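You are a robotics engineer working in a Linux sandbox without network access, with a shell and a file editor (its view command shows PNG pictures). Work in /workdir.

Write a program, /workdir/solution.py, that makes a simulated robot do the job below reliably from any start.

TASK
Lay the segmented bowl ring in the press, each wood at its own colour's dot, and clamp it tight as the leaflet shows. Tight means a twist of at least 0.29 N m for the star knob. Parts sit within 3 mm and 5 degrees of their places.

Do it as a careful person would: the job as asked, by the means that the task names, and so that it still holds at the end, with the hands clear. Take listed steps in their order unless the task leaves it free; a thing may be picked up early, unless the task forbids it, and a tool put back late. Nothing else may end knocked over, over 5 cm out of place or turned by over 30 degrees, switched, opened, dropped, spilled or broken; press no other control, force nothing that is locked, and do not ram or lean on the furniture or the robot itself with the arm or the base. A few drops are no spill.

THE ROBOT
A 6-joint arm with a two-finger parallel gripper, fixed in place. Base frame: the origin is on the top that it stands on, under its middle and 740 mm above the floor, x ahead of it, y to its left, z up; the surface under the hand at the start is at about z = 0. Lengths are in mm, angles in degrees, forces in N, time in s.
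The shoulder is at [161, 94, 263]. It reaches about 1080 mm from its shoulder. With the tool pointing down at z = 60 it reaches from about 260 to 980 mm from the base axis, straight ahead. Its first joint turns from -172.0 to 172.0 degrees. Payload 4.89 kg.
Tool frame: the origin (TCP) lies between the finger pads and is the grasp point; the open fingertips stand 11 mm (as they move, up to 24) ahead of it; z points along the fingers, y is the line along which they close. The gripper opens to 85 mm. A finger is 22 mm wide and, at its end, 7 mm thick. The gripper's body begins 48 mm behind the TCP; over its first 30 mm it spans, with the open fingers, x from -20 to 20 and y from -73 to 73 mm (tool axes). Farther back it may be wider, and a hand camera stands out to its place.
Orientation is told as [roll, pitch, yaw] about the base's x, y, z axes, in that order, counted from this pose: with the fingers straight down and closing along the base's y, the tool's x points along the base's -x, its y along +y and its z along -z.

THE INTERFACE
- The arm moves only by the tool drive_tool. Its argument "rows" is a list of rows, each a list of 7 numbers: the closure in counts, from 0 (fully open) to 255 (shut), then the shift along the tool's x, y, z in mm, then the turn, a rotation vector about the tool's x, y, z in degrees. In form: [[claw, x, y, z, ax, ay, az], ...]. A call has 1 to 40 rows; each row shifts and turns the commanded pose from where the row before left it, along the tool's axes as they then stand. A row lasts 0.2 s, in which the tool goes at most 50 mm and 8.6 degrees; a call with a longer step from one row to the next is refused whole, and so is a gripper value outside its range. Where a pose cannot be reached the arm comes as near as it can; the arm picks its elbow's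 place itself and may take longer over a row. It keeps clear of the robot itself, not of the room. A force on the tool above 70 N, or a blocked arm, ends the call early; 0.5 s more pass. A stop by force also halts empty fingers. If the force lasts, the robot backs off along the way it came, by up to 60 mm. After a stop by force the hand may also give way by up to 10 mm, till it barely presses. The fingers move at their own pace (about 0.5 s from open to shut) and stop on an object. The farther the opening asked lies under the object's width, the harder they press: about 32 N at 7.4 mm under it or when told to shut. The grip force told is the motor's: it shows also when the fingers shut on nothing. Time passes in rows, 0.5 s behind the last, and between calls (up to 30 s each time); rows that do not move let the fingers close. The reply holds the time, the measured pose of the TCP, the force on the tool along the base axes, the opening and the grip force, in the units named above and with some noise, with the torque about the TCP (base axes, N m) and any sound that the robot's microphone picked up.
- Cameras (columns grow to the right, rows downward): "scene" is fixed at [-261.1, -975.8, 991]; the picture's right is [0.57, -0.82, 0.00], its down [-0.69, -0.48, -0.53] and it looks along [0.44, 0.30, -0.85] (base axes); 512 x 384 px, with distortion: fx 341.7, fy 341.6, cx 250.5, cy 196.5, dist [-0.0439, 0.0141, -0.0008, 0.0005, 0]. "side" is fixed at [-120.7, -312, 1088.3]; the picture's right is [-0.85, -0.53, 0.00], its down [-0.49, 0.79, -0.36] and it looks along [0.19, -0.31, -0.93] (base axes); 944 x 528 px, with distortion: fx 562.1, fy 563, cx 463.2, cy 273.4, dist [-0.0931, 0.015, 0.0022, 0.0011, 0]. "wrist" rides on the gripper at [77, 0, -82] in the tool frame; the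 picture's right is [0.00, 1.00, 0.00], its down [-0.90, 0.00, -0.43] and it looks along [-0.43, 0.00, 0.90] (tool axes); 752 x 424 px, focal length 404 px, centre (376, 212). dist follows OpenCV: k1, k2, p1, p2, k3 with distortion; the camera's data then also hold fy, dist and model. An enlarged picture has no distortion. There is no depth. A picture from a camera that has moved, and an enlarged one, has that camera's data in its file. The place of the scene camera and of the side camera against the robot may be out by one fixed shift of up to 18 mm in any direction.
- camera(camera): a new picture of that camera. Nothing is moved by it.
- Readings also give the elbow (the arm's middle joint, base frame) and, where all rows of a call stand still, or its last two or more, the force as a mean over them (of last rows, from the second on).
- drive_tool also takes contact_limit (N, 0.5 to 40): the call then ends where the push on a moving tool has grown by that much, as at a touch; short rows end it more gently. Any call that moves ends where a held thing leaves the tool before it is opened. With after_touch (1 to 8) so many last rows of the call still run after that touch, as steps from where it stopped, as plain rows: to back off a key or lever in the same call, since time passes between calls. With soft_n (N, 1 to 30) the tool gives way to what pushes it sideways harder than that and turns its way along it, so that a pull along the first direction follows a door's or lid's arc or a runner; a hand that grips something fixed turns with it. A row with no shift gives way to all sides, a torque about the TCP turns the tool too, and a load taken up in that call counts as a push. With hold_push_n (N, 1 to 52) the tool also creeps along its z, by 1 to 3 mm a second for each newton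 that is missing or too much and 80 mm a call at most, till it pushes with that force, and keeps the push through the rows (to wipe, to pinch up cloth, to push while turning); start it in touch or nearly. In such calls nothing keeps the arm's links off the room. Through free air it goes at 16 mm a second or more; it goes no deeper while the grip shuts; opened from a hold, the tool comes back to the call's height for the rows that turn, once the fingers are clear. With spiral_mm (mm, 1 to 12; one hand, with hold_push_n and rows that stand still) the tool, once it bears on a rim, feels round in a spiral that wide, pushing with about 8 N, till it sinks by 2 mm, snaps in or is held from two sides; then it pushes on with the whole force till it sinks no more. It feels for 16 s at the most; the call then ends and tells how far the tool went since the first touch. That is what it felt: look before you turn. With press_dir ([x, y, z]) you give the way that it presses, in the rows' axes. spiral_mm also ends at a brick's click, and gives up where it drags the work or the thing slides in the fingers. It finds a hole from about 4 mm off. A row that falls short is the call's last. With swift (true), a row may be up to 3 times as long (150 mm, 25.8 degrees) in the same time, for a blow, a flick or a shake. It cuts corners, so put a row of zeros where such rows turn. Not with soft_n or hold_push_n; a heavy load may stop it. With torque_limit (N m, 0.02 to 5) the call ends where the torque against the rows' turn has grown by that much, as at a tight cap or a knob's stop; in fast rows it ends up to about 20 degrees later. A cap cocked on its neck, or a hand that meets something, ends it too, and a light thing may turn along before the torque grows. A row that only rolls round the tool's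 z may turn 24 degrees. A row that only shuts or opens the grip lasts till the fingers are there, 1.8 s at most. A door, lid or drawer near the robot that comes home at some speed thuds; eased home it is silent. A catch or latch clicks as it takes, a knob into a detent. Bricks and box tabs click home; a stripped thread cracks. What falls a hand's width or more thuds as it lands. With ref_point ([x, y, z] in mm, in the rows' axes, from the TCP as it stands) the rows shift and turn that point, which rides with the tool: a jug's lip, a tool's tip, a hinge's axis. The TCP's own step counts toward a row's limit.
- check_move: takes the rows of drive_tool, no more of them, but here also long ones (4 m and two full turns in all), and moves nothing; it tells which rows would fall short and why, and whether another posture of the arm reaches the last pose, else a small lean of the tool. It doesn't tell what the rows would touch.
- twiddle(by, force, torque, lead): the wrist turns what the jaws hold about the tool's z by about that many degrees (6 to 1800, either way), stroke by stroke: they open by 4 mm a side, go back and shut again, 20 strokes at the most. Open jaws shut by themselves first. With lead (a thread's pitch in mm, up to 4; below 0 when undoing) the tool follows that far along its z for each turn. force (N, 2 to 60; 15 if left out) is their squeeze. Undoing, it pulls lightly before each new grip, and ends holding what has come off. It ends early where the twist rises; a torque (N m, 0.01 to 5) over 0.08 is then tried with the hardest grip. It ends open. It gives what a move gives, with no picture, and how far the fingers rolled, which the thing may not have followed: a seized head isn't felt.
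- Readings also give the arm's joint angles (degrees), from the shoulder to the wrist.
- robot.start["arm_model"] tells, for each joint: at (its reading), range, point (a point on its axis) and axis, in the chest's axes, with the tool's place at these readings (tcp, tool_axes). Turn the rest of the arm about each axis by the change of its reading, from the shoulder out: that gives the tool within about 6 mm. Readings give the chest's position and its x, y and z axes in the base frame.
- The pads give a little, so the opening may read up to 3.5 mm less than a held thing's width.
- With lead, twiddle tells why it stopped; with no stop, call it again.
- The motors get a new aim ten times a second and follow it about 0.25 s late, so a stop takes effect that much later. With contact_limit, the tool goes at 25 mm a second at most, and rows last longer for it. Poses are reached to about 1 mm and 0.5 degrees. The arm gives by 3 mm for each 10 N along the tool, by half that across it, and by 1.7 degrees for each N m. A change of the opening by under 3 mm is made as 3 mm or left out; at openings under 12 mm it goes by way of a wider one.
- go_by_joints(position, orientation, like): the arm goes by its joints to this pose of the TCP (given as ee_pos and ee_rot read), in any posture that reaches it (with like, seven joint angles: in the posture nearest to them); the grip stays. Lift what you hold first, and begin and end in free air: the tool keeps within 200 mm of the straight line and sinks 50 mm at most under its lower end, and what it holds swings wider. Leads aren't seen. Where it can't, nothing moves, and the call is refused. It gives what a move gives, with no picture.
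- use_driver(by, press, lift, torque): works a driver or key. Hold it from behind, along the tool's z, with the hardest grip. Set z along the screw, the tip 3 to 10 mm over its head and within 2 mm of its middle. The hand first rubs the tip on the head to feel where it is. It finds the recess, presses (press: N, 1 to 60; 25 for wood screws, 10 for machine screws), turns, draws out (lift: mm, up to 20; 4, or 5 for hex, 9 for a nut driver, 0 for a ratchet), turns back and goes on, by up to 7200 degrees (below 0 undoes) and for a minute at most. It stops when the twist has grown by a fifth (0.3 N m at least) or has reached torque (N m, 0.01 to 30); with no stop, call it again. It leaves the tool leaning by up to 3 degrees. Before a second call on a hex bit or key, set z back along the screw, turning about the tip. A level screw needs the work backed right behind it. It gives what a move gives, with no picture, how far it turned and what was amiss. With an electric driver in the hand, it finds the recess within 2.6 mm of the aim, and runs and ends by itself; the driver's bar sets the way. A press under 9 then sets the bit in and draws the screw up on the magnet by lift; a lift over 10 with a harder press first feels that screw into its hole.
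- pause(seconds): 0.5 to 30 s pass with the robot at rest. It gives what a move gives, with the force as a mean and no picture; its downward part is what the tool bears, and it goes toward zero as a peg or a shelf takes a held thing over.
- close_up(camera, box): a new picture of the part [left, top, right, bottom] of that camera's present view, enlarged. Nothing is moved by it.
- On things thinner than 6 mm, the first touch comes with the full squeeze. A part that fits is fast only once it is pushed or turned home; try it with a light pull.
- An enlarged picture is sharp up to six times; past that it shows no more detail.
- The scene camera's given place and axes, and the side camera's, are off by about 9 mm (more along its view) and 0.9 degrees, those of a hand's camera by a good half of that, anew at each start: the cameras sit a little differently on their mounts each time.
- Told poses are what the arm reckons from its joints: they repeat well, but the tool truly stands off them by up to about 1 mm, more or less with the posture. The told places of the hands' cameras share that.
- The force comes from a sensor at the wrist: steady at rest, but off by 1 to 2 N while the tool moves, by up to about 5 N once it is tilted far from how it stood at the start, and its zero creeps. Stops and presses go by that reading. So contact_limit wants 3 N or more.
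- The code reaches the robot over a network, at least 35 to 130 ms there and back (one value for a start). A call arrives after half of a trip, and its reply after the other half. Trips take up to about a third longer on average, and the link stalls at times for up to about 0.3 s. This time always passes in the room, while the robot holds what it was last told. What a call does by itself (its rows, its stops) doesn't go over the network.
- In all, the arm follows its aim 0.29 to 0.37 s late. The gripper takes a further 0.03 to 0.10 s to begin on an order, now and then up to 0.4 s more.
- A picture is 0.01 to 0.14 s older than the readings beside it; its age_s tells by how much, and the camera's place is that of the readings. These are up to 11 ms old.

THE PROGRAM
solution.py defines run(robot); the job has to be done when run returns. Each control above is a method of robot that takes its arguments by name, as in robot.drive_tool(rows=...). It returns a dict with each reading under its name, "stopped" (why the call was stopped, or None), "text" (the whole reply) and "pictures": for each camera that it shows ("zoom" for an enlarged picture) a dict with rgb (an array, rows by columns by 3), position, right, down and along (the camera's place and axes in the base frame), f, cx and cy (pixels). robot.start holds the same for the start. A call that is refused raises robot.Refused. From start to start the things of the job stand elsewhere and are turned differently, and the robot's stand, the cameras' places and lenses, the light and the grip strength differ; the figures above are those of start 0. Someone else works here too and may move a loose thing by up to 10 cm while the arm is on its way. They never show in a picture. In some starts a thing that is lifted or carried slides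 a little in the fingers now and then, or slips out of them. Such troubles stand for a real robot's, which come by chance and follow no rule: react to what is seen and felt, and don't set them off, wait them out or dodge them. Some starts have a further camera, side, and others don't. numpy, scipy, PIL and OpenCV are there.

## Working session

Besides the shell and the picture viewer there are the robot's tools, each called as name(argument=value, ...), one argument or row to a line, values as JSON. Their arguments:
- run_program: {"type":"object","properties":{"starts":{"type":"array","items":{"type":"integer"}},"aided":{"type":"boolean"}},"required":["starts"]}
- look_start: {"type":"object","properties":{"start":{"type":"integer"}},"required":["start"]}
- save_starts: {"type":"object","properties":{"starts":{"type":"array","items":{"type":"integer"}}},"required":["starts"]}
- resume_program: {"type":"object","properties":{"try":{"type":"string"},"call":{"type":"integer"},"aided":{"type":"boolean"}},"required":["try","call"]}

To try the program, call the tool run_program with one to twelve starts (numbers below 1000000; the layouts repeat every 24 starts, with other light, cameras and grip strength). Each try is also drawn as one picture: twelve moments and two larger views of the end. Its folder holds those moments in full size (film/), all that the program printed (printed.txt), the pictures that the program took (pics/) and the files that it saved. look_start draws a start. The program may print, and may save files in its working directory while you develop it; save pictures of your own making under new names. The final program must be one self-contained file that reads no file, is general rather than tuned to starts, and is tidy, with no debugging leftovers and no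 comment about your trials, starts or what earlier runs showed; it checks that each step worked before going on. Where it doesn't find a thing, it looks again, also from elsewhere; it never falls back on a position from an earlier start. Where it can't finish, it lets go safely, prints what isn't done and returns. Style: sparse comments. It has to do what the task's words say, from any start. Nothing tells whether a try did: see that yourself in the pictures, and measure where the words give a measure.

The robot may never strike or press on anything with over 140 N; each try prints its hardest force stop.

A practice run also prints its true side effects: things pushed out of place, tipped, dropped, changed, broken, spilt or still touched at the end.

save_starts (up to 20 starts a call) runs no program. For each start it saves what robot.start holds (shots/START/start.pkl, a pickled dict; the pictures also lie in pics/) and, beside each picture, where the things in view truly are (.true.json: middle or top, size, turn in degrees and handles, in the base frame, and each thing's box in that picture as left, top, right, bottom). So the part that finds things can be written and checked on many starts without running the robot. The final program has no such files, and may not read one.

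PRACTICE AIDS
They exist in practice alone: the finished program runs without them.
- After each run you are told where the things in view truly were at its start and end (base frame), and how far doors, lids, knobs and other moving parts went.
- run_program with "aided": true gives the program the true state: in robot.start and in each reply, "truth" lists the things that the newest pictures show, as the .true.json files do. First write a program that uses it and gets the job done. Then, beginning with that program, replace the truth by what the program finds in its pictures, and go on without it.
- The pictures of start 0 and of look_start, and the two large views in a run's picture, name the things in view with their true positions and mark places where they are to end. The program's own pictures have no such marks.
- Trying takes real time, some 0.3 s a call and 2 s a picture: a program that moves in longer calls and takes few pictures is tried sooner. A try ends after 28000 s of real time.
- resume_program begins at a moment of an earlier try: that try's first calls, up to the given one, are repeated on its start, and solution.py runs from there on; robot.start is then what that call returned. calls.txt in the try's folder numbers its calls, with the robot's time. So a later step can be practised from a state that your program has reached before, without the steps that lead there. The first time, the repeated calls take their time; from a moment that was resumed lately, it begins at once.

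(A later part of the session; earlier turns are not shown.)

run_program(
  starts=[58,59,60,61,62,63,64,65,67,68,69,70],
  aided=true,
)

```text
start 58: the program ran to its end; ended at 617 s after 418 calls; force stops 0; side effects: none; picture: runs/024_start58/film.png
truly, at the start (base frame, mm): maple segment middle [162.0, -621.0, 11.0], turned -130.0 degrees; walnut segment middle [195.0, -732.0, 11.0], turned 23.0 degrees; maple segment middle [436.0, -704.0, 11.0], turned 143.0 degrees; padauk segment middle [425.0, -630.0, 11.0], turned -31.0 degrees; maple segment middle [325.0, -618.0, 11.0], turned 14.0 degrees; walnut segment middle [256.0, -731.0, 11.0], turned -126.0 degrees; maple segment middle [355.0, -702.0, 11.0], turned 170.0 degrees; padauk segment middle [126.0, -470.0, 11.0], turned 133.0 degrees; maple segment middle [262.0, -665.0, 11.0], turned 25.0 degrees; walnut segment middle [138.0, -851.0, 11.0], turned 116.0 degrees; maple segment middle [388.0, -782.0, 11.0], turned 65.0 degrees; padauk segment middle [329.0, -853.0, 11.0], turned -170.0 degrees; pressure disc middle [344.0, -149.0, 16.0], turned -3.0 degrees; steel collar middle [180.0, -185.0, 5.0], turned -7.0 degrees; star knob middle [70.0, -362.0, 12.0], turned -34.0 degrees; segment press leaflet middle [583.0, -441.0, 133.0], turned -87.0 degrees
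truly, at the end (base frame, mm): maple segment middle [237.0, -476.0, 29.0], turned -150.0 degrees; walnut segment middle [336.0, -377.0, 29.0], turned 60.0 degrees; maple segment middle [300.0, -367.0, 29.0], turned 91.0 degrees; padauk segment middle [373.0, -440.0, 29.0], turned 0.0 degrees; maple segment middle [363.0, -403.0, 29.0], turned 30.0 degrees; walnut segment middle [337.0, -503.0, 29.0], turned -60.0 degrees; maple segment middle [237.0, -404.0, 29.0], turned 150.0 degrees; padauk segment middle [263.0, -377.0, 29.0], turned 120.0 degrees; maple segment middle [363.0, -477.0, 29.0], turned -30.0 degrees; walnut segment middle [227.0, -441.0, 29.0], turned -180.0 degrees; maple segment middle [300.0, -513.0, 29.0], turned -90.0 degrees; padauk segment middle [264.0, -503.0, 29.0], turned -120.0 degrees; pressure disc middle [300.0, -440.0, 56.0], turned -32.0 degrees; steel collar middle [300.0, -441.0, 77.0], turned -7.0 degrees; star knob middle [300.0, -440.0, 94.0], turned -41.0 degrees; segment press leaflet middle [583.0, -441.0, 133.0], turned -87.0 degrees
end: tight=True placed=15 t=617s calls=418 pics=58 cpu=66

start 59: the program ran to its end; ended at 678 s after 421 calls; force stops 0; side effects: none; picture: runs/024_start59/film.png
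truly, at the start (base frame, mm): maple segment middle [146.0, -704.0, 11.0], turned 163.0 degrees; walnut segment middle [27.0, -736.0, 11.0], turned -96.0 degrees; maple segment middle [368.0, -716.0, 11.0], turned 15.0 degrees; padauk segment middle [443.0, -682.0, 11.0], turned -121.0 degrees; maple segment middle [281.0, -723.0, 11.0], turned -18.0 degrees; walnut segment middle [282.0, -980.0, 11.0], turned -41.0 degrees; maple segment middle [336.0, -826.0, 11.0], turned 17.0 degrees; padauk segment middle [46.0, -647.0, 11.0], turned 10.0 degrees; maple segment middle [222.0, -703.0, 11.0], turned -5.0 degrees; walnut segment middle [219.0, -874.0, 11.0], turned 141.0 degrees; maple segment middle [489.0, -882.0, 11.0], turned -117.0 degrees; padauk segment middle [184.0, -794.0, 11.0], turned 13.0 degrees; pressure disc middle [303.0, -339.0, 16.0], turned -163.0 degrees; steel collar middle [56.0, -551.0, 5.0], turned -107.0 degrees; star knob middle [154.0, -246.0, 12.0], turned 79.0 degrees; segment press leaflet middle [540.0, -432.0, 133.0], turned -91.0 degrees
truly, at the end (base frame, mm): maple segment middle [187.0, -577.0, 29.0], turned -149.0 degrees; walnut segment middle [287.0, -603.0, 29.0], turned -60.0 degrees; maple segment middle [313.0, -503.0, 29.0], turned 30.0 degrees; padauk segment middle [213.0, -603.0, 29.0], turned -119.0 degrees; maple segment middle [313.0, -576.0, 29.0], turned -30.0 degrees; walnut segment middle [177.0, -541.0, 29.0], turned -179.0 degrees; maple segment middle [250.0, -467.0, 29.0], turned 90.0 degrees; padauk segment middle [214.0, -477.0, 29.0], turned 120.0 degrees; maple segment middle [250.0, -613.0, 29.0], turned -90.0 degrees; walnut segment middle [286.0, -477.0, 29.0], turned 60.0 degrees; maple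 segment middle [186.0, -504.0, 29.0], turned 151.0 degrees; padauk segment middle [323.0, -539.0, 29.0], turned 1.0 degrees; pressure disc middle [250.0, -539.0, 56.0], turned -163.0 degrees; steel collar middle [71.0, -481.0, 5.0], turned -104.0 degrees; star knob middle [154.0, -246.0, 12.0], turned 79.0 degrees
collar: the part wasn't gripped
collar: no collar part can be reached
collar: no collar part can be reached
collar: no collar part can be reached
collar: no collar part can be reached
collar: no collar part can be reached
collar: no collar part can be reached
collar: no collar part can be reached
collar: no collar part can be reached
collar: no collar part can be reached
collar: no collar part can be reached
Stopped: the collar part can't be put in. Not done: 1 x collar, 1 x knob, the tightening.
end: tight=False placed=13 t=678s calls=421 pics=73 cpu=149

start 60: the program ran to its end; ended at 653 s after 393 calls; force stops 0; side effects: none; picture: runs/024_start60/film.png
truly, at the start (base frame, mm): maple segment middle [280.0, -765.0, 11.0], turned 94.0 degrees; walnut segment middle [173.0, -692.0, 11.0], turned 141.0 degrees; maple segment middle [347.0, -754.0, 11.0], turned -86.0 degrees; padauk segment middle [427.0, -632.0, 11.0], turned 63.0 degrees; maple segment middle [349.0, -621.0, 11.0], turned 20.0 degrees; walnut segment middle [204.0, -819.0, 11.0], turned 156.0 degrees; maple segment middle [417.0, -712.0, 11.0], turned -37.0 degrees; padauk segment middle [83.0, -561.0, 11.0], turned 107.0 degrees; maple segment middle [131.0, -460.0, 11.0], turned -47.0 degrees; walnut segment middle [130.0, -866.0, 11.0], turned -51.0 degrees; maple segment middle [455.0, -820.0, 11.0], turned 69.0 degrees; padauk segment middle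 [328.0, -860.0, 11.0], turned -28.0 degrees; pressure disc middle [314.0, -156.0, 16.0], turned 3.0 degrees; steel collar middle [128.0, -303.0, 5.0], turned 12.0 degrees; star knob middle [223.0, -280.0, 12.0], turned -170.0 degrees; green pencil middle [419.0, 35.0, 86.0], turned 90.0 degrees
truly, at the end (base frame, mm): maple segment middle [299.0, -367.0, 29.0], turned 90.0 degrees; walnut segment middle [227.0, -441.0, 29.0], turned -180.0 degrees; maple segment middle [301.0, -513.0, 29.0], turned -90.0 degrees; padauk segment middle [373.0, -440.0, 29.0], turned 0.0 degrees; maple segment middle [364.0, -404.0, 29.0], turned 30.0 degrees; walnut segment middle [338.0, -377.0, 29.0], turned 60.0 degrees; maple segment middle [364.0, -477.0, 29.0], turned -30.0 degrees; padauk segment middle [263.0, -377.0, 29.0], turned 121.0 degrees; maple segment middle [238.0, -477.0, 29.0], turned -150.0 degrees; walnut segment middle [337.0, -503.0, 29.0], turned -60.0 degrees; maple segment middle [237.0, -405.0, 29.0], turned 150.0 degrees; padauk segment middle [264.0, -503.0, 29.0], turned -120.0 degrees; pressure disc middle [301.0, -440.0, 56.0], turned -27.0 degrees; steel collar middle [300.0, -440.0, 77.0], turned 43.0 degrees; star knob middle [300.0, -440.0, 94.0], turned 172.0 degrees; segment press leaflet middle [587.0, -457.0, 133.0], turned -90.0 degrees
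padauk: the part slipped out
end: tight=True placed=15 t=653s calls=393 pics=60 cpu=70

start 61: the program ran to its end; ended at 638 s after 413 calls; force stops 0; side effects: none; picture: runs/024_start61/film.png
truly, at the start (base frame, mm): maple segment middle [213.0, -714.0, 11.0], turned -113.0 degrees; walnut segment middle [188.0, -658.0, 11.0], turned -86.0 degrees; maple segment middle [340.0, -779.0, 11.0], turned -84.0 degrees; padauk segment middle [408.0, -643.0, 11.0], turned 26.0 degrees; maple segment middle [350.0, -609.0, 11.0], turned -30.0 degrees; walnut segment middle [210.0, -807.0, 11.0], turned 57.0 degrees; maple segment middle [374.0, -711.0, 11.0], turned -29.0 degrees; padauk segment middle [47.0, -635.0, 11.0], turned 26.0 degrees; maple segment middle [283.0, -650.0, 11.0], turned 152.0 degrees; walnut segment middle [82.0, -833.0, 11.0], turned -24.0 degrees; maple segment middle [544.0, -830.0, 11.0], turned 107.0 degrees; padauk segment middle [339.0, -847.0, 11.0], turned 175.0 degrees; pressure disc middle [409.0, -192.0, 16.0], turned 150.0 degrees; steel collar middle [114.0, -253.0, 5.0], turned 106.0 degrees; star knob middle [246.0, -117.0, 12.0], turned -20.0 degrees
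truly, at the end (base frame, mm): maple segment middle [238.0, -477.0, 29.0], turned -150.0 degrees; walnut segment middle [337.0, -503.0, 29.0], turned -60.0 degrees; maple segment middle [363.0, -403.0, 29.0], turned 31.0 degrees; padauk segment middle [373.0, -440.0, 29.0], turned 0.0 degrees; maple segment middle [363.0, -476.0, 29.0], turned -30.0 degrees; walnut segment middle [337.0, -377.0, 29.0], turned 61.0 degrees; maple segment middle [301.0, -513.0, 29.0], turned -89.0 degrees; padauk segment middle [264.0, -377.0, 29.0], turned 120.0 degrees; maple segment middle [237.0, -405.0, 29.0], turned 150.0 degrees; walnut segment middle [228.0, -441.0, 29.0], turned -180.0 degrees; maple segment middle [301.0, -367.0, 29.0], turned 91.0 degrees; padauk segment middle [265.0, -504.0, 29.0], turned -120.0 degrees; pressure disc middle [300.0, -440.0, 56.0], turned 120.0 degrees; steel collar middle [300.0, -440.0, 77.0], turned 136.0 degrees; star knob middle [300.0, -440.0, 94.0], turned -102.0 degrees; segment press leaflet middle [559.0, -548.0, 133.0], turned -94.0 degrees
end: tight=True placed=15 t=638s calls=413 pics=60 cpu=70

start 62: the program ran to its end; ended at 705 s after 440 calls; force stops 0; side effects: none; picture: runs/024_start62/film.png
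truly, at the start (base frame, mm): maple segment middle [731.0, -454.0, 11.0], turned 22.0 degrees; walnut segment middle [759.0, -515.0, 11.0], turned -33.0 degrees; maple segment middle [929.0, -278.0, 11.0], turned -87.0 degrees; padauk segment middle [800.0, -313.0, 11.0], turned -30.0 degrees; maple segment middle [745.0, -356.0, 11.0], turned -80.0 degrees; walnut segment middle [868.0, -574.0, 11.0], turned 94.0 degrees; maple segment middle [877.0, -322.0, 11.0], turned 51.0 degrees; padauk segment middle [649.0, -489.0, 11.0], turned 154.0 degrees; maple segment middle [685.0, -401.0, 11.0], turned -90.0 degrees; walnut segment middle [807.0, -629.0, 11.0], turned 144.0 degrees; maple segment middle [883.0, -417.0, 11.0], turned 54.0 degrees; padauk segment middle [828.0, -475.0, 11.0], turned -124.0 degrees; pressure disc middle [331.0, -55.0, 16.0], turned 127.0 degrees; steel collar middle [464.0, -102.0, 5.0], turned -70.0 degrees; star knob middle [435.0, -335.0, 12.0], turned -75.0 degrees; green pencil middle [342.0, 179.0, 86.0], turned 135.0 degrees
truly, at the end (base frame, mm): maple segment middle [665.0, -221.0, 29.0], turned 16.0 degrees; walnut segment middle [664.0, -259.0, 29.0], turned -14.0 degrees; maple segment middle [524.0, -260.0, 29.0], turned -165.0 degrees; padauk segment middle [645.0, -189.0, 29.0], turned 45.0 degrees; maple segment middle [646.0, -292.0, 29.0], turned -44.0 degrees; walnut segment middle [575.0, -170.0, 29.0], turned 105.0 degrees; maple segment middle [613.0, -170.0, 29.0], turned 75.0 degrees; padauk segment middle [524.0, -222.0, 29.0], turned 165.0 degrees; maple segment middle [576.0, -311.0, 29.0], turned -105.0 degrees; walnut segment middle [544.0, -293.0, 29.0], turned -135.0 degrees; maple segment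 middle [543.0, -189.0, 29.0], turned 135.0 degrees; padauk segment middle [613.0, -311.0, 29.0], turned -75.0 degrees; pressure disc middle [594.0, -240.0, 56.0], turned 127.0 degrees; steel collar middle [594.0, -241.0, 77.0], turned -70.0 degrees; star knob middle [594.0, -240.0, 94.0], turned -95.0 degrees; segment press leaflet middle [722.0, 32.0, 133.0], turned -40.0 degrees
walnut: the part wasn't gripped
end: tight=True placed=15 t=705s calls=440 pics=65 cpu=84

start 63: the program ran to its end; ended at 626 s after 413 calls; force stops 0; side effects: none; picture: runs/024_start63/film.png
truly, at the start (base frame, mm): maple segment middle [221.0, -739.0, 11.0], turned 5.0 degrees; walnut segment middle [-5.0, -676.0, 11.0], turned -102.0 degrees; maple segment middle [418.0, -829.0, 11.0], turned -17.0 degrees; padauk segment middle [410.0, -726.0, 11.0], turned 19.0 degrees; maple segment middle [334.0, -717.0, 11.0], turned -130.0 degrees; walnut segment middle [327.0, -866.0, 11.0], turned 16.0 degrees; maple segment middle [337.0, -796.0, 11.0], turned 170.0 degrees; padauk segment middle [109.0, -718.0, 11.0], turned -52.0 degrees; maple segment middle [276.0, -732.0, 11.0], turned 12.0 degrees; walnut segment middle [217.0, -946.0, 11.0], turned -88.0 degrees; maple segment middle [486.0, -918.0, 11.0], turned -60.0 degrees; padauk segment middle [290.0, -949.0, 11.0], turned 60.0 degrees; pressure disc middle [457.0, -210.0, 16.0], turned -69.0 degrees; steel collar middle [411.0, -370.0, 5.0], turned 14.0 degrees; star knob middle [81.0, -405.0, 12.0], turned -71.0 degrees
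truly, at the end (base frame, mm): maple segment middle [300.0, -467.0, 29.0], turned 90.0 degrees; walnut segment middle [336.0, -603.0, 29.0], turned -60.0 degrees; maple segment middle [363.0, -577.0, 29.0], turned -30.0 degrees; padauk segment middle [373.0, -540.0, 29.0], turned 0.0 degrees; maple segment middle [300.0, -613.0, 29.0], turned -90.0 degrees; walnut segment middle [337.0, -476.0, 29.0], turned 60.0 degrees; maple segment middle [237.0, -503.0, 29.0], turned 150.0 degrees; padauk segment middle [263.0, -603.0, 29.0], turned -120.0 degrees; maple segment middle [363.0, -503.0, 29.0], turned 30.0 degrees; walnut segment middle [227.0, -540.0, 29.0], turned 180.0 degrees; maple segment middle [237.0, -576.0, 29.0], turned -150.0 degrees; padauk segment middle [264.0, -477.0, 29.0], turned 120.0 degrees; pressure disc middle [300.0, -541.0, 56.0], turned -99.0 degrees; steel collar middle [300.0, -540.0, 77.0], turned -16.0 degrees; star knob middle [300.0, -540.0, 94.0], turned -67.0 degrees; segment press leaflet middle [578.0, -598.0, 133.0], turned -85.0 degrees
end: tight=True placed=15 t=626s calls=413 pics=59 cpu=64

start 64: the program ran to its end; ended at 751 s after 469 calls; force stops 0; side effects: none; picture: runs/024_start64/film.png
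truly, at the start (base frame, mm): maple segment middle [203.0, -832.0, 11.0], turned 23.0 degrees; walnut segment middle [105.0, -743.0, 11.0], turned -65.0 degrees; maple segment middle [340.0, -878.0, 11.0], turned 22.0 degrees; padauk segment middle [392.0, -762.0, 11.0], turned -18.0 degrees; maple segment middle [275.0, -767.0, 11.0], turned -19.0 degrees; walnut segment middle [212.0, -983.0, 11.0], turned 171.0 degrees; maple segment middle [281.0, -846.0, 11.0], turned 8.0 degrees; padauk segment middle [34.0, -637.0, 11.0], turned 163.0 degrees; maple segment middle [169.0, -765.0, 11.0], turned 90.0 degrees; walnut segment middle [90.0, -870.0, 11.0], turned -136.0 degrees; maple segment middle [460.0, -853.0, 11.0], turned 109.0 degrees; padauk segment middle [371.0, -944.0, 11.0], turned 11.0 degrees; pressure disc middle [341.0, -332.0, 16.0], turned 175.0 degrees; steel collar middle [215.0, -380.0, 5.0], turned 25.0 degrees; star knob middle [107.0, -417.0, 12.0], turned 159.0 degrees; segment press leaflet middle [547.0, -584.0, 133.0], turned -89.0 degrees
truly, at the end (base frame, mm): maple segment middle [249.0, -663.0, 29.0], turned -91.0 degrees; walnut segment middle [286.0, -654.0, 29.0], turned -61.0 degrees; maple segment middle [187.0, -553.0, 29.0], turned 150.0 degrees; padauk segment middle [323.0, -591.0, 29.0], turned 0.0 degrees; maple segment middle [313.0, -627.0, 29.0], turned -30.0 degrees; walnut segment middle [287.0, -527.0, 29.0], turned 60.0 degrees; maple segment middle [313.0, -555.0, 29.0], turned 30.0 degrees; padauk segment middle [213.0, -653.0, 29.0], turned -121.0 degrees; maple segment middle [251.0, -517.0, 29.0], turned 90.0 degrees; walnut segment middle [177.0, -589.0, 29.0], turned 180.0 degrees; maple segment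 middle [186.0, -625.0, 29.0], turned -150.0 degrees; padauk segment middle [214.0, -526.0, 29.0], turned 120.0 degrees; pressure disc middle [250.0, -591.0, 56.0], turned 145.0 degrees; steel collar middle [250.0, -590.0, 77.0], turned 8.0 degrees; star knob middle [250.0, -590.0, 94.0], turned 138.0 degrees; segment press leaflet middle [547.0, -584.0, 133.0], turned -89.0 degrees
collar: the part wasn't gripped
collar: the part slipped out
collar: the part wasn't gripped
end: tight=True placed=15 t=751s calls=469 pics=66 cpu=117

start 65: the program ran to its end; ended at 677 s after 417 calls; force stops 0; side effects: none; picture: runs/024_start65/film.png
truly, at the start (base frame, mm): maple segment middle [132.0, -578.0, 11.0], turned 108.0 degrees; walnut segment middle [154.0, -675.0, 11.0], turned -114.0 degrees; maple segment middle [413.0, -700.0, 11.0], turned 7.0 degrees; padauk segment middle [417.0, -615.0, 11.0], turned 0.0 degrees; maple segment middle [334.0, -627.0, 11.0], turned -13.0 degrees; walnut segment middle [213.0, -787.0, 11.0], turned -151.0 degrees; maple segment middle [295.0, -737.0, 11.0], turned 8.0 degrees; padauk segment middle [195.0, -606.0, 11.0], turned -24.0 degrees; maple segment middle [285.0, -630.0, 11.0], turned 5.0 degrees; walnut segment middle [110.0, -749.0, 11.0], turned -104.0 degrees; maple segment middle [398.0, -818.0, 11.0], turned -13.0 degrees; padauk segment middle [294.0, -805.0, 11.0], turned 0.0 degrees; pressure disc middle [411.0, -186.0, 16.0], turned 82.0 degrees; steel collar middle [120.0, -277.0, 5.0], turned 89.0 degrees; star knob middle [210.0, -95.0, 12.0], turned -5.0 degrees; segment press leaflet middle [558.0, -528.0, 133.0], turned -87.0 degrees
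truly, at the end (base frame, mm): maple segment middle [237.0, -403.0, 29.0], turned 151.0 degrees; walnut segment middle [337.0, -503.0, 29.0], turned -60.0 degrees; maple segment middle [299.0, -513.0, 29.0], turned -90.0 degrees; padauk segment middle [373.0, -440.0, 29.0], turned 0.0 degrees; maple segment middle [364.0, -476.0, 29.0], turned -30.0 degrees; walnut segment middle [337.0, -377.0, 29.0], turned 60.0 degrees; maple segment middle [301.0, -367.0, 29.0], turned 90.0 degrees; padauk segment middle [263.0, -503.0, 29.0], turned -120.0 degrees; maple segment middle [363.0, -404.0, 29.0], turned 30.0 degrees; walnut segment middle [227.0, -440.0, 29.0], turned -180.0 degrees; maple segment middle [237.0, -476.0, 29.0], turned -150.0 degrees; padauk segment middle [264.0, -377.0, 29.0], turned 121.0 degrees; pressure disc middle [300.0, -440.0, 56.0], turned 52.0 degrees; steel collar middle [300.0, -441.0, 77.0], turned 119.0 degrees; star knob middle [300.0, -440.0, 94.0], turned -72.0 degrees; segment press leaflet middle [558.0, -528.0, 133.0], turned -87.0 degrees
maple: the part wasn't gripped
end: tight=True placed=15 t=677s calls=417 pics=61 cpu=87

start 67: the program ran to its end; ended at 804 s after 534 calls; force stops 0; side effects: none; picture: runs/024_start67/film.png
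truly, at the start (base frame, mm): maple segment middle [84.0, -849.0, 11.0], turned -49.0 degrees; walnut segment middle [49.0, -701.0, 11.0], turned 73.0 degrees; maple segment middle [396.0, -813.0, 11.0], turned 70.0 degrees; padauk segment middle [366.0, -746.0, 11.0], turned 67.0 degrees; maple segment middle [291.0, -759.0, 11.0], turned 142.0 degrees; walnut segment middle [264.0, -989.0, 11.0], turned -172.0 degrees; maple segment middle [292.0, -867.0, 11.0], turned -8.0 degrees; padauk segment middle [83.0, -651.0, 11.0], turned 84.0 degrees; maple segment middle [194.0, -737.0, 11.0], turned 72.0 degrees; walnut segment middle [-1.0, -849.0, 11.0], turned -91.0 degrees; maple segment middle [468.0, -898.0, 11.0], turned -113.0 degrees; padauk segment middle [217.0, -814.0, 11.0], turned -46.0 degrees; pressure disc middle [279.0, -309.0, 16.0], turned -163.0 degrees; steel collar middle [104.0, -486.0, 5.0], turned 39.0 degrees; star knob middle [26.0, -442.0, 12.0], turned 10.0 degrees; green pencil middle [209.0, -115.0, 86.0], turned 90.0 degrees
truly, at the end (base frame, mm): maple segment middle [250.0, -663.0, 29.0], turned -89.0 degrees; walnut segment middle [177.0, -591.0, 29.0], turned 180.0 degrees; maple segment middle [313.0, -554.0, 29.0], turned 30.0 degrees; padauk segment middle [323.0, -590.0, 29.0], turned 0.0 degrees; maple segment middle [187.0, -554.0, 29.0], turned 150.0 degrees; walnut segment middle [287.0, -527.0, 29.0], turned 60.0 degrees; maple segment middle [313.0, -626.0, 29.0], turned -30.0 degrees; padauk segment middle [213.0, -527.0, 29.0], turned 120.0 degrees; maple segment middle [250.0, -517.0, 29.0], turned 90.0 degrees; walnut segment middle [287.0, -653.0, 29.0], turned -60.0 degrees; maple segment middle [187.0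, -627.0, 29.0], turned -150.0 degrees; padauk segment middle [214.0, -653.0, 29.0], turned -119.0 degrees; pressure disc middle [250.0, -591.0, 56.0], turned -163.0 degrees; steel collar middle [250.0, -590.0, 77.0], turned 68.0 degrees; star knob middle [250.0, -590.0, 94.0], turned -6.0 degrees; segment press leaflet middle [548.0, -551.0, 133.0], turned -91.0 degrees
padauk: the part wasn't gripped
knob: the way was blocked
end: tight=True placed=15 t=804s calls=534 pics=79 cpu=114

start 68: the program ran to its end; ended at 673 s after 435 calls; force stops 0; side effects: none; picture: runs/024_start68/film.png
truly, at the start (base frame, mm): maple segment middle [769.0, -443.0, 11.0], turned 100.0 degrees; walnut segment middle [613.0, -571.0, 11.0], turned 120.0 degrees; maple segment middle [900.0, -365.0, 11.0], turned -167.0 degrees; padauk segment middle [893.0, -276.0, 11.0], turned -89.0 degrees; maple segment middle [834.0, -326.0, 11.0], turned 31.0 degrees; walnut segment middle [895.0, -570.0, 11.0], turned 10.0 degrees; maple segment middle [901.0, -439.0, 11.0], turned 47.0 degrees; padauk segment middle [684.0, -483.0, 11.0], turned 107.0 degrees; maple segment middle [754.0, -367.0, 11.0], turned -17.0 degrees; walnut segment middle [740.0, -551.0, 11.0], turned -15.0 degrees; maple segment middle [876.0, -491.0, 11.0], turned 108.0 degrees; padauk segment middle [1025.0, -406.0, 11.0], turned 115.0 degrees; pressure disc middle [370.0, -47.0, 16.0], turned 132.0 degrees; steel collar middle [487.0, -132.0, 5.0], turned 115.0 degrees; star knob middle [587.0, -25.0, 12.0], turned -59.0 degrees; green pencil middle [413.0, 179.0, 86.0], turned 135.0 degrees
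truly, at the end (base frame, mm): maple segment middle [613.0, -189.0, 29.0], turned 135.0 degrees; walnut segment middle [614.0, -292.0, 29.0], turned -135.0 degrees; maple segment middle [595.0, -260.0, 29.0], turned -165.0 degrees; padauk segment middle [684.0, -311.0, 29.0], turned -74.0 degrees; maple segment middle [735.0, -221.0, 29.0], turned 15.0 degrees; walnut segment middle [645.0, -170.0, 29.0], turned 105.0 degrees; maple segment middle [646.0, -311.0, 29.0], turned -104.0 degrees; padauk segment middle [594.0, -222.0, 29.0], turned 165.0 degrees; maple segment middle [716.0, -292.0, 29.0], turned -44.0 degrees; walnut segment middle [735.0, -258.0, 29.0], turned -15.0 degrees; maple segment middle [684.0, -170.0, 29.0], turned 75.0 degrees; padauk segment middle [716.0, -189.0, 29.0], turned 45.0 degrees; pressure disc middle [665.0, -240.0, 56.0], turned 132.0 degrees; steel collar middle [665.0, -240.0, 77.0], turned 115.0 degrees; star knob middle [665.0, -240.0, 94.0], turned -96.0 degrees; segment press leaflet middle [890.0, -41.0, 133.0], turned -44.0 degrees
end: tight=True placed=15 t=673s calls=435 pics=60 cpu=69

start 69: the program ran to its end; ended at 722 s after 459 calls; force stops 0; side effects: none; picture: runs/024_start69/film.png
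truly, at the start (base frame, mm): maple segment middle [243.0, -790.0, 11.0], turned -4.0 degrees; walnut segment middle [143.0, -806.0, 11.0], turned -45.0 degrees; maple segment middle [376.0, -830.0, 11.0], turned -171.0 degrees; padauk segment middle [404.0, -722.0, 11.0], turned -1.0 degrees; maple segment middle [306.0, -734.0, 11.0], turned -5.0 degrees; walnut segment middle [257.0, -898.0, 11.0], turned -107.0 degrees; maple segment middle [357.0, -763.0, 11.0], turned 0.0 degrees; padauk segment middle [149.0, -733.0, 11.0], turned -71.0 degrees; maple segment middle [231.0, -706.0, 11.0], turned 16.0 degrees; walnut segment middle [156.0, -962.0, 11.0], turned 153.0 degrees; maple segment middle [334.0, -983.0, 11.0], turned -99.0 degrees; padauk segment middle [329.0, -891.0, 11.0], turned 0.0 degrees; pressure disc middle [398.0, -277.0, 16.0], turned 69.0 degrees; steel collar middle [30.0, -578.0, 5.0], turned -161.0 degrees; star knob middle [202.0, -295.0, 12.0], turned -18.0 degrees
truly, at the end (base frame, mm): maple segment middle [301.0, -467.0, 29.0], turned 90.0 degrees; walnut segment middle [337.0, -603.0, 29.0], turned -60.0 degrees; maple segment middle [237.0, -577.0, 29.0], turned -150.0 degrees; padauk segment middle [373.0, -541.0, 29.0], turned 0.0 degrees; maple segment middle [364.0, -577.0, 29.0], turned -30.0 degrees; walnut segment middle [228.0, -540.0, 29.0], turned 179.0 degrees; maple segment middle [301.0, -613.0, 29.0], turned -90.0 degrees; padauk segment middle [264.0, -603.0, 29.0], turned -121.0 degrees; maple segment middle [364.0, -504.0, 29.0], turned 30.0 degrees; walnut segment middle [337.0, -477.0, 29.0], turned 60.0 degrees; maple segment middle [238.0, -503.0, 29.0], turned 150.0 degrees; padauk segment middle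 [264.0, -477.0, 29.0], turned 120.0 degrees; pressure disc middle [300.0, -541.0, 56.0], turned 40.0 degrees; steel collar middle [300.0, -540.0, 77.0], turned -133.0 degrees; star knob middle [300.0, -540.0, 94.0], turned -39.0 degrees; segment press leaflet middle [551.0, -633.0, 133.0], turned -92.0 degrees
padauk: the part slipped out
end: tight=True placed=15 t=722s calls=459 pics=63 cpu=80

start 70: the program ran to its end; ended at 657 s after 413 calls; force stops 0; side effects: none; picture: runs/024_start70/film.png
truly, at the start (base frame, mm): maple segment middle [222.0, -830.0, 11.0], turned -48.0 degrees; walnut segment middle [91.0, -838.0, 11.0], turned -84.0 degrees; maple segment middle [362.0, -840.0, 11.0], turned -10.0 degrees; padauk segment middle [340.0, -776.0, 11.0], turned -7.0 degrees; maple segment middle [288.0, -771.0, 11.0], turned -12.0 degrees; walnut segment middle [177.0, -902.0, 11.0], turned 11.0 degrees; maple segment middle [310.0, -857.0, 11.0], turned 5.0 degrees; padauk segment middle [85.0, -718.0, 11.0], turned -42.0 degrees; maple segment middle [193.0, -756.0, 11.0], turned 168.0 degrees; walnut segment middle [17.0, -834.0, 11.0], turned -40.0 degrees; maple segment middle [413.0, -924.0, 11.0], turned 28.0 degrees; padauk segment middle [284.0, -923.0, 11.0], turned -19.0 degrees; pressure disc middle [298.0, -354.0, 16.0], turned -176.0 degrees; steel collar middle [74.0, -421.0, 5.0], turned -96.0 degrees; star knob middle [167.0, -234.0, 12.0], turned -29.0 degrees; segment press leaflet middle [532.0, -603.0, 133.0], turned -85.0 degrees
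truly, at the end (base frame, mm): maple segment middle [251.0, -663.0, 29.0], turned -90.0 degrees; walnut segment middle [288.0, -653.0, 29.0], turned -60.0 degrees; maple segment middle [249.0, -517.0, 29.0], turned 91.0 degrees; padauk segment middle [323.0, -589.0, 29.0], turned 0.0 degrees; maple segment middle [314.0, -625.0, 29.0], turned -30.0 degrees; walnut segment middle [286.0, -526.0, 29.0], turned 61.0 degrees; maple segment middle [313.0, -553.0, 29.0], turned 31.0 degrees; padauk segment middle [215.0, -653.0, 29.0], turned -119.0 degrees; maple segment middle [188.0, -627.0, 29.0], turned -149.0 degrees; walnut segment middle [177.0, -591.0, 29.0], turned -180.0 degrees; maple segment middle [187.0, -555.0, 29.0], turned 150.0 degrees; padauk segment middle [213.0, -528.0, 29.0], turned 121.0 degrees; pressure disc middle [250.0, -591.0, 56.0], turned -177.0 degrees; steel collar middle [250.0, -590.0, 77.0], turned -66.0 degrees; star knob middle [250.0, -590.0, 94.0], turned -77.0 degrees; segment press leaflet middle [532.0, -603.0, 133.0], turned -85.0 degrees
end: tight=True placed=15 t=657s calls=413 pics=59 cpu=64
```

```bash
cd /workdir; awk '/approach collar/{f=1} f' runs/024_start59/log.txt | grep -v "\] look" | cut -c1-250 | head -22; echo; awk '/approach collar/{f=1} f' runs/024_start64/log.txt | grep -v "\] look\|notice ->" | cut -c1-220 | head -30; echo; grep -B8 -A8 "way was blocked" runs/024_start67/log.txt | grep -v "\] look" | cut -c1-250
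```

```text
[391 576s] approach collar -> Hold(collar[  54.7 -550.7    5. ] y0 s0.58 tcp[  54.7 -550.7   25.6] lean0 w34/50 direct=True) true-est [ 1.3 -0.3  0. ] yaw -107 tilt 0
[393 582s] feel [  54.7 -550.7   25.6] -> None at [  54.7 -550.8   25.5] F[ 0.9  0.3 -0.2]
[396 586s] pick raised Setback("the part wasn't gripped")
[402 597s] notice_fallen -> collar[  51.3 -480.6    5.6] y-27 s0.65 TILT7 true-est [ 1.7 -0.4 -0.6] yaw -74 tilt 0
[402 597s] notice -> [] 
[402 597s] notice -> [] 
[402 597s] search collar -> None 
[404 617s] approach collar -> Hold(collar[  51.3 -480.6    5.6] y-27 s0.65 TILT7 tcp[  53.2 -482.1   26.1] lean7 w34/50 direct=False) true-est [ 1.7 -0.4 -0.6] yaw -74 tilt 0
[406 622s] feel [  53.2 -482.1   26.1] -> None at [  53.3 -482.3   25.4] F[ 0.7 -0.7  1. ]
[408 625s] pick -> None width 33.9
[411 630s] feel [  69.4 -480.3   18.9] 6.0 -> stopped at [  69.5 -480.9   25. ] F[ 1.7 -0.7  0.5]
[412 631s] feel [  69.5 -480.9   18.9] 6.0 -> stopped at [  69.4 -481.    25. ] F[ 1.4 -0.4  0.9]
[414 634s] set_down -> None 
[420 647s] notice_fallen -> collar[ 213.6 -459.3    9.3] y25 s0.71 TILT73 true-est [-142.6  -21.7   -4.3] yaw -129 tilt 0
[420 647s] notice -> [collar[  69.8 -481.2    5. ] y0 s0.56] 
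[420 647s] notice -> [collar[  69.8 -481.2    5. ] y0 s0.62] 
[420 647s] search collar -> None 
[420 647s] approach raised Setback('no collar part can be reached')
[420 647s] approach raised Setback('no collar part can be reached')
[420 647s] approach raised Setback('no collar part can be reached')
[420 647s] approach raised Setback('no collar part can be reached')
[420 647s] approach raised Setback('no collar part can be reached')

[333 476s] approach collar -> Hold(collar[ 216.1 -380.5    5. ] y0 s0.58 tcp[ 216.1 -380.5   25.6] lean0 w34/50 direct=True) true-est [-1.1  0.5  0. ] yaw 25 tilt 0
[335 481s] feel [ 216.1 -380.5   25.6] -> None at [ 215.7 -380.8   25.4] F[0.4 0.3 0.2]
[338 485s] pick raised Setback("the part wasn't gripped")
[344 497s] notice_fallen -> collar[ 158.4 -400.6    3.5] y-1 s0.64 TILT6 true-est [0.6 0.6 1.5] yaw 19 tilt 0
[344 497s] search collar -> None 
[346 528s] approach collar -> Hold(collar[ 158.4 -400.6    3.5] y-1 s0.64 TILT6 tcp[ 157.9 -400.6   26. ] lean6 w34/50 direct=False) true-est [0.6 0.6 1.5] yaw 19 tilt 0
[348 533s] feel [ 157.9 -400.6   26. ] -> None at [ 158.3 -401.    25.2] F[ 0.1 -0.2  0.2]
[350 535s] pick -> None width 33.3
[352 537s] STOP stopped in row 2: the held thing left the tool; the commanded pose is now the measured one [187.4, -390.6, 72.8] 0.0
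[352 537s] set_down raised Setback('the part slipped out')
[358 550s] notice_fallen -> collar[ 213.4 -508.3   37. ] y15 s0.59 TILT54 true-est [-19.4 114.3 -32. ] yaw -6 tilt 0
[358 550s] search collar -> None 
[360 573s] approach collar -> Hold(collar[ 213.4 -508.3   37. ] y15 s0.59 TILT54 tcp[ 216.1 -499.5   62. ] lean11 w34/50 direct=False) true-est [-19.4 114.3 -32. ] yaw -6 tilt 0
[362 578s] feel [ 216.1 -499.5   62. ] -> None at [ 215.4 -499.8   60.9] F[-0.1 -0.3  0.7]
[365 582s] pick raised Setback("the part wasn't gripped")
[368 583s] approach collar -> Hold(collar[ 194.2 -393.8    5. ] y0 s0.55 tcp[ 194.2 -393.8   25.6] lean0 w34/50 direct=True) true-est [-0.2 -0.2  0. ] yaw 9 tilt 0
[370 589s] feel [ 194.2 -393.8   25.6] -> None at [ 194.  -393.6   24. ] F[ 0.  -0.3  0.3]
[372 591s]    fit sight_held 0.63 shift [ 1.   0.  -1.9] turn [0. 0. 0.] true-est [ 0.2 -1.1 -1.9] yaw 8 tilt 0
[372 591s]    fit sight_held 0.63 shift [ 0.9  0.  -1.8] turn [ 0.  -0.5 -0. ] true-est [ 0.2 -1.  -1.8] yaw 8 tilt 0
[373 592s] pick -> None width 33.5
[376 595s]    fit sight_held 0.55 shift [ 0.8 -0.  -1.6] turn [0. 0. 0.] true-est [ 0.1 -0.7 -1.5] yaw 8 tilt 1
[376 595s]    fit sight_held 0.55 shift [ 1.  0. -2.] turn [-0.   0.2  0. ] true-est [ 0.1 -1.  -1.9] yaw 8 tilt 1
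[379 598s] feel [ 250.1 -590.5   93.6] 6.0 -> stopped at [ 250.2 -590.7  124.5] F[ 0.1 -0.5 -1.4]
[380 601s] feel [ 250.2 -590.7   93.6] 6.0 -> stopped at [ 250.1 -590.6   96.4] F[-0.7  0.8  1.2]
[380 601s] seat 96.5800395991078 32.52060684968194 -> -0.18003959910780054 at [ 250.1 -590.6   96.4]
[382 603s] insert -> None 
[385 605s] approach knob -> Hold(knob[ 107.6 -417.3   12. ] y9 s0.69 tcp[ 107.6 -417.3   26.7] lean0 w50/66 direct=True) true-est [-0.6  0.3  0. ] yaw 150 tilt 0
[389 613s] feel [ 107.6 -417.3   26.7] -> None at [ 108.  -417.8   25.5] F[-0.5 -0.1  0.3]
[391 614s]    fit sight_held 0.66 shift [ 0.3  0.  -1.4] turn [0. 0. 0.] true-est [ 0.   0.1 -1.4] yaw 150 tilt 1
[391 614s]    fit sight_held 0.66 shift [ 0.   0.  -1.1] turn [-0.  -0.6  0. ] true-est [ 0.   0.3 -1.1] yaw 150 tilt 1

[435 631s] check_move would fall short: row 5 (row 5: the arm would meet the robot's body; short by 57.0 mm and 0.0 degrees; no clear posture reaches the last pose from here; it does with the tool turned by [5.0, 14.0, 0.0] degrees about the base axe
[436 631s] check_move would fall short: row 6 (row 6: the arm would meet the robot's body; short by 57.0 mm and 0.0 degrees; no clear posture reaches the last pose from here; it does with the tool turned by [-10.0, 11.0, 0.0] degrees about the base a
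[437 631s] check_move would fall short: row 6 (row 6: the arm would meet the robot's body; short by 57.0 mm and 0.0 degrees; no clear posture reaches the last pose from here; it does with the tool turned by [-10.0, 11.0, 0.0] degrees about the base a
[438 631s] check_move would fall short: row 6 (row 6: the arm would meet the robot's body; short by 57.0 mm and 0.0 degrees; no clear posture reaches the last pose from here; it does with the tool turned by [-10.0, 11.0, 0.0] degrees about the base a
[441 637s] notice -> [knob[  26.6 -441.6   12. ] y39 s0.71] 
[441 637s] approach knob -> Hold(knob[  26.6 -441.6   12. ] y39 s0.71 tcp[  26.9 -444.    28.5] lean12 w50/66 direct=False) true-est [-0.6 -0.4  0. ] yaw -29 tilt 0
[443 643s] feel [  26.9 -444.    28.5] -> None at [  26.3 -444.1   28.8] F[ 0.3  0.9 -0.1]
[445 645s] pick raised Setback('the way was blocked')
[448 650s] feel [  51.1 -452.3   22.8] 6.0 -> stopped at [  51.1 -453.5   28.6] F[-0.1  0.1  0.6]
[449 651s] feel [  51.1 -453.5   22.8] 6.0 -> stopped at [  51.3 -453.    28.7] F[0.4 0.7 0.3]
[451 654s] set_down -> None 
[454 655s] notice -> [knob[  51.2 -450.1   12. ] y32 s0.71] 
[454 655s] approach knob -> Hold(knob[  51.2 -450.1   12. ] y32 s0.71 tcp[  51.2 -450.1   26.7] lean0 w50/66 direct=True) true-est [-1.2 -0.9  0. ] yaw -31 tilt 0
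[456 661s] feel [  51.2 -450.1   26.7] -> None at [  51.7 -450.3   26.3] F[-0.6  0.6 -0.1]
```

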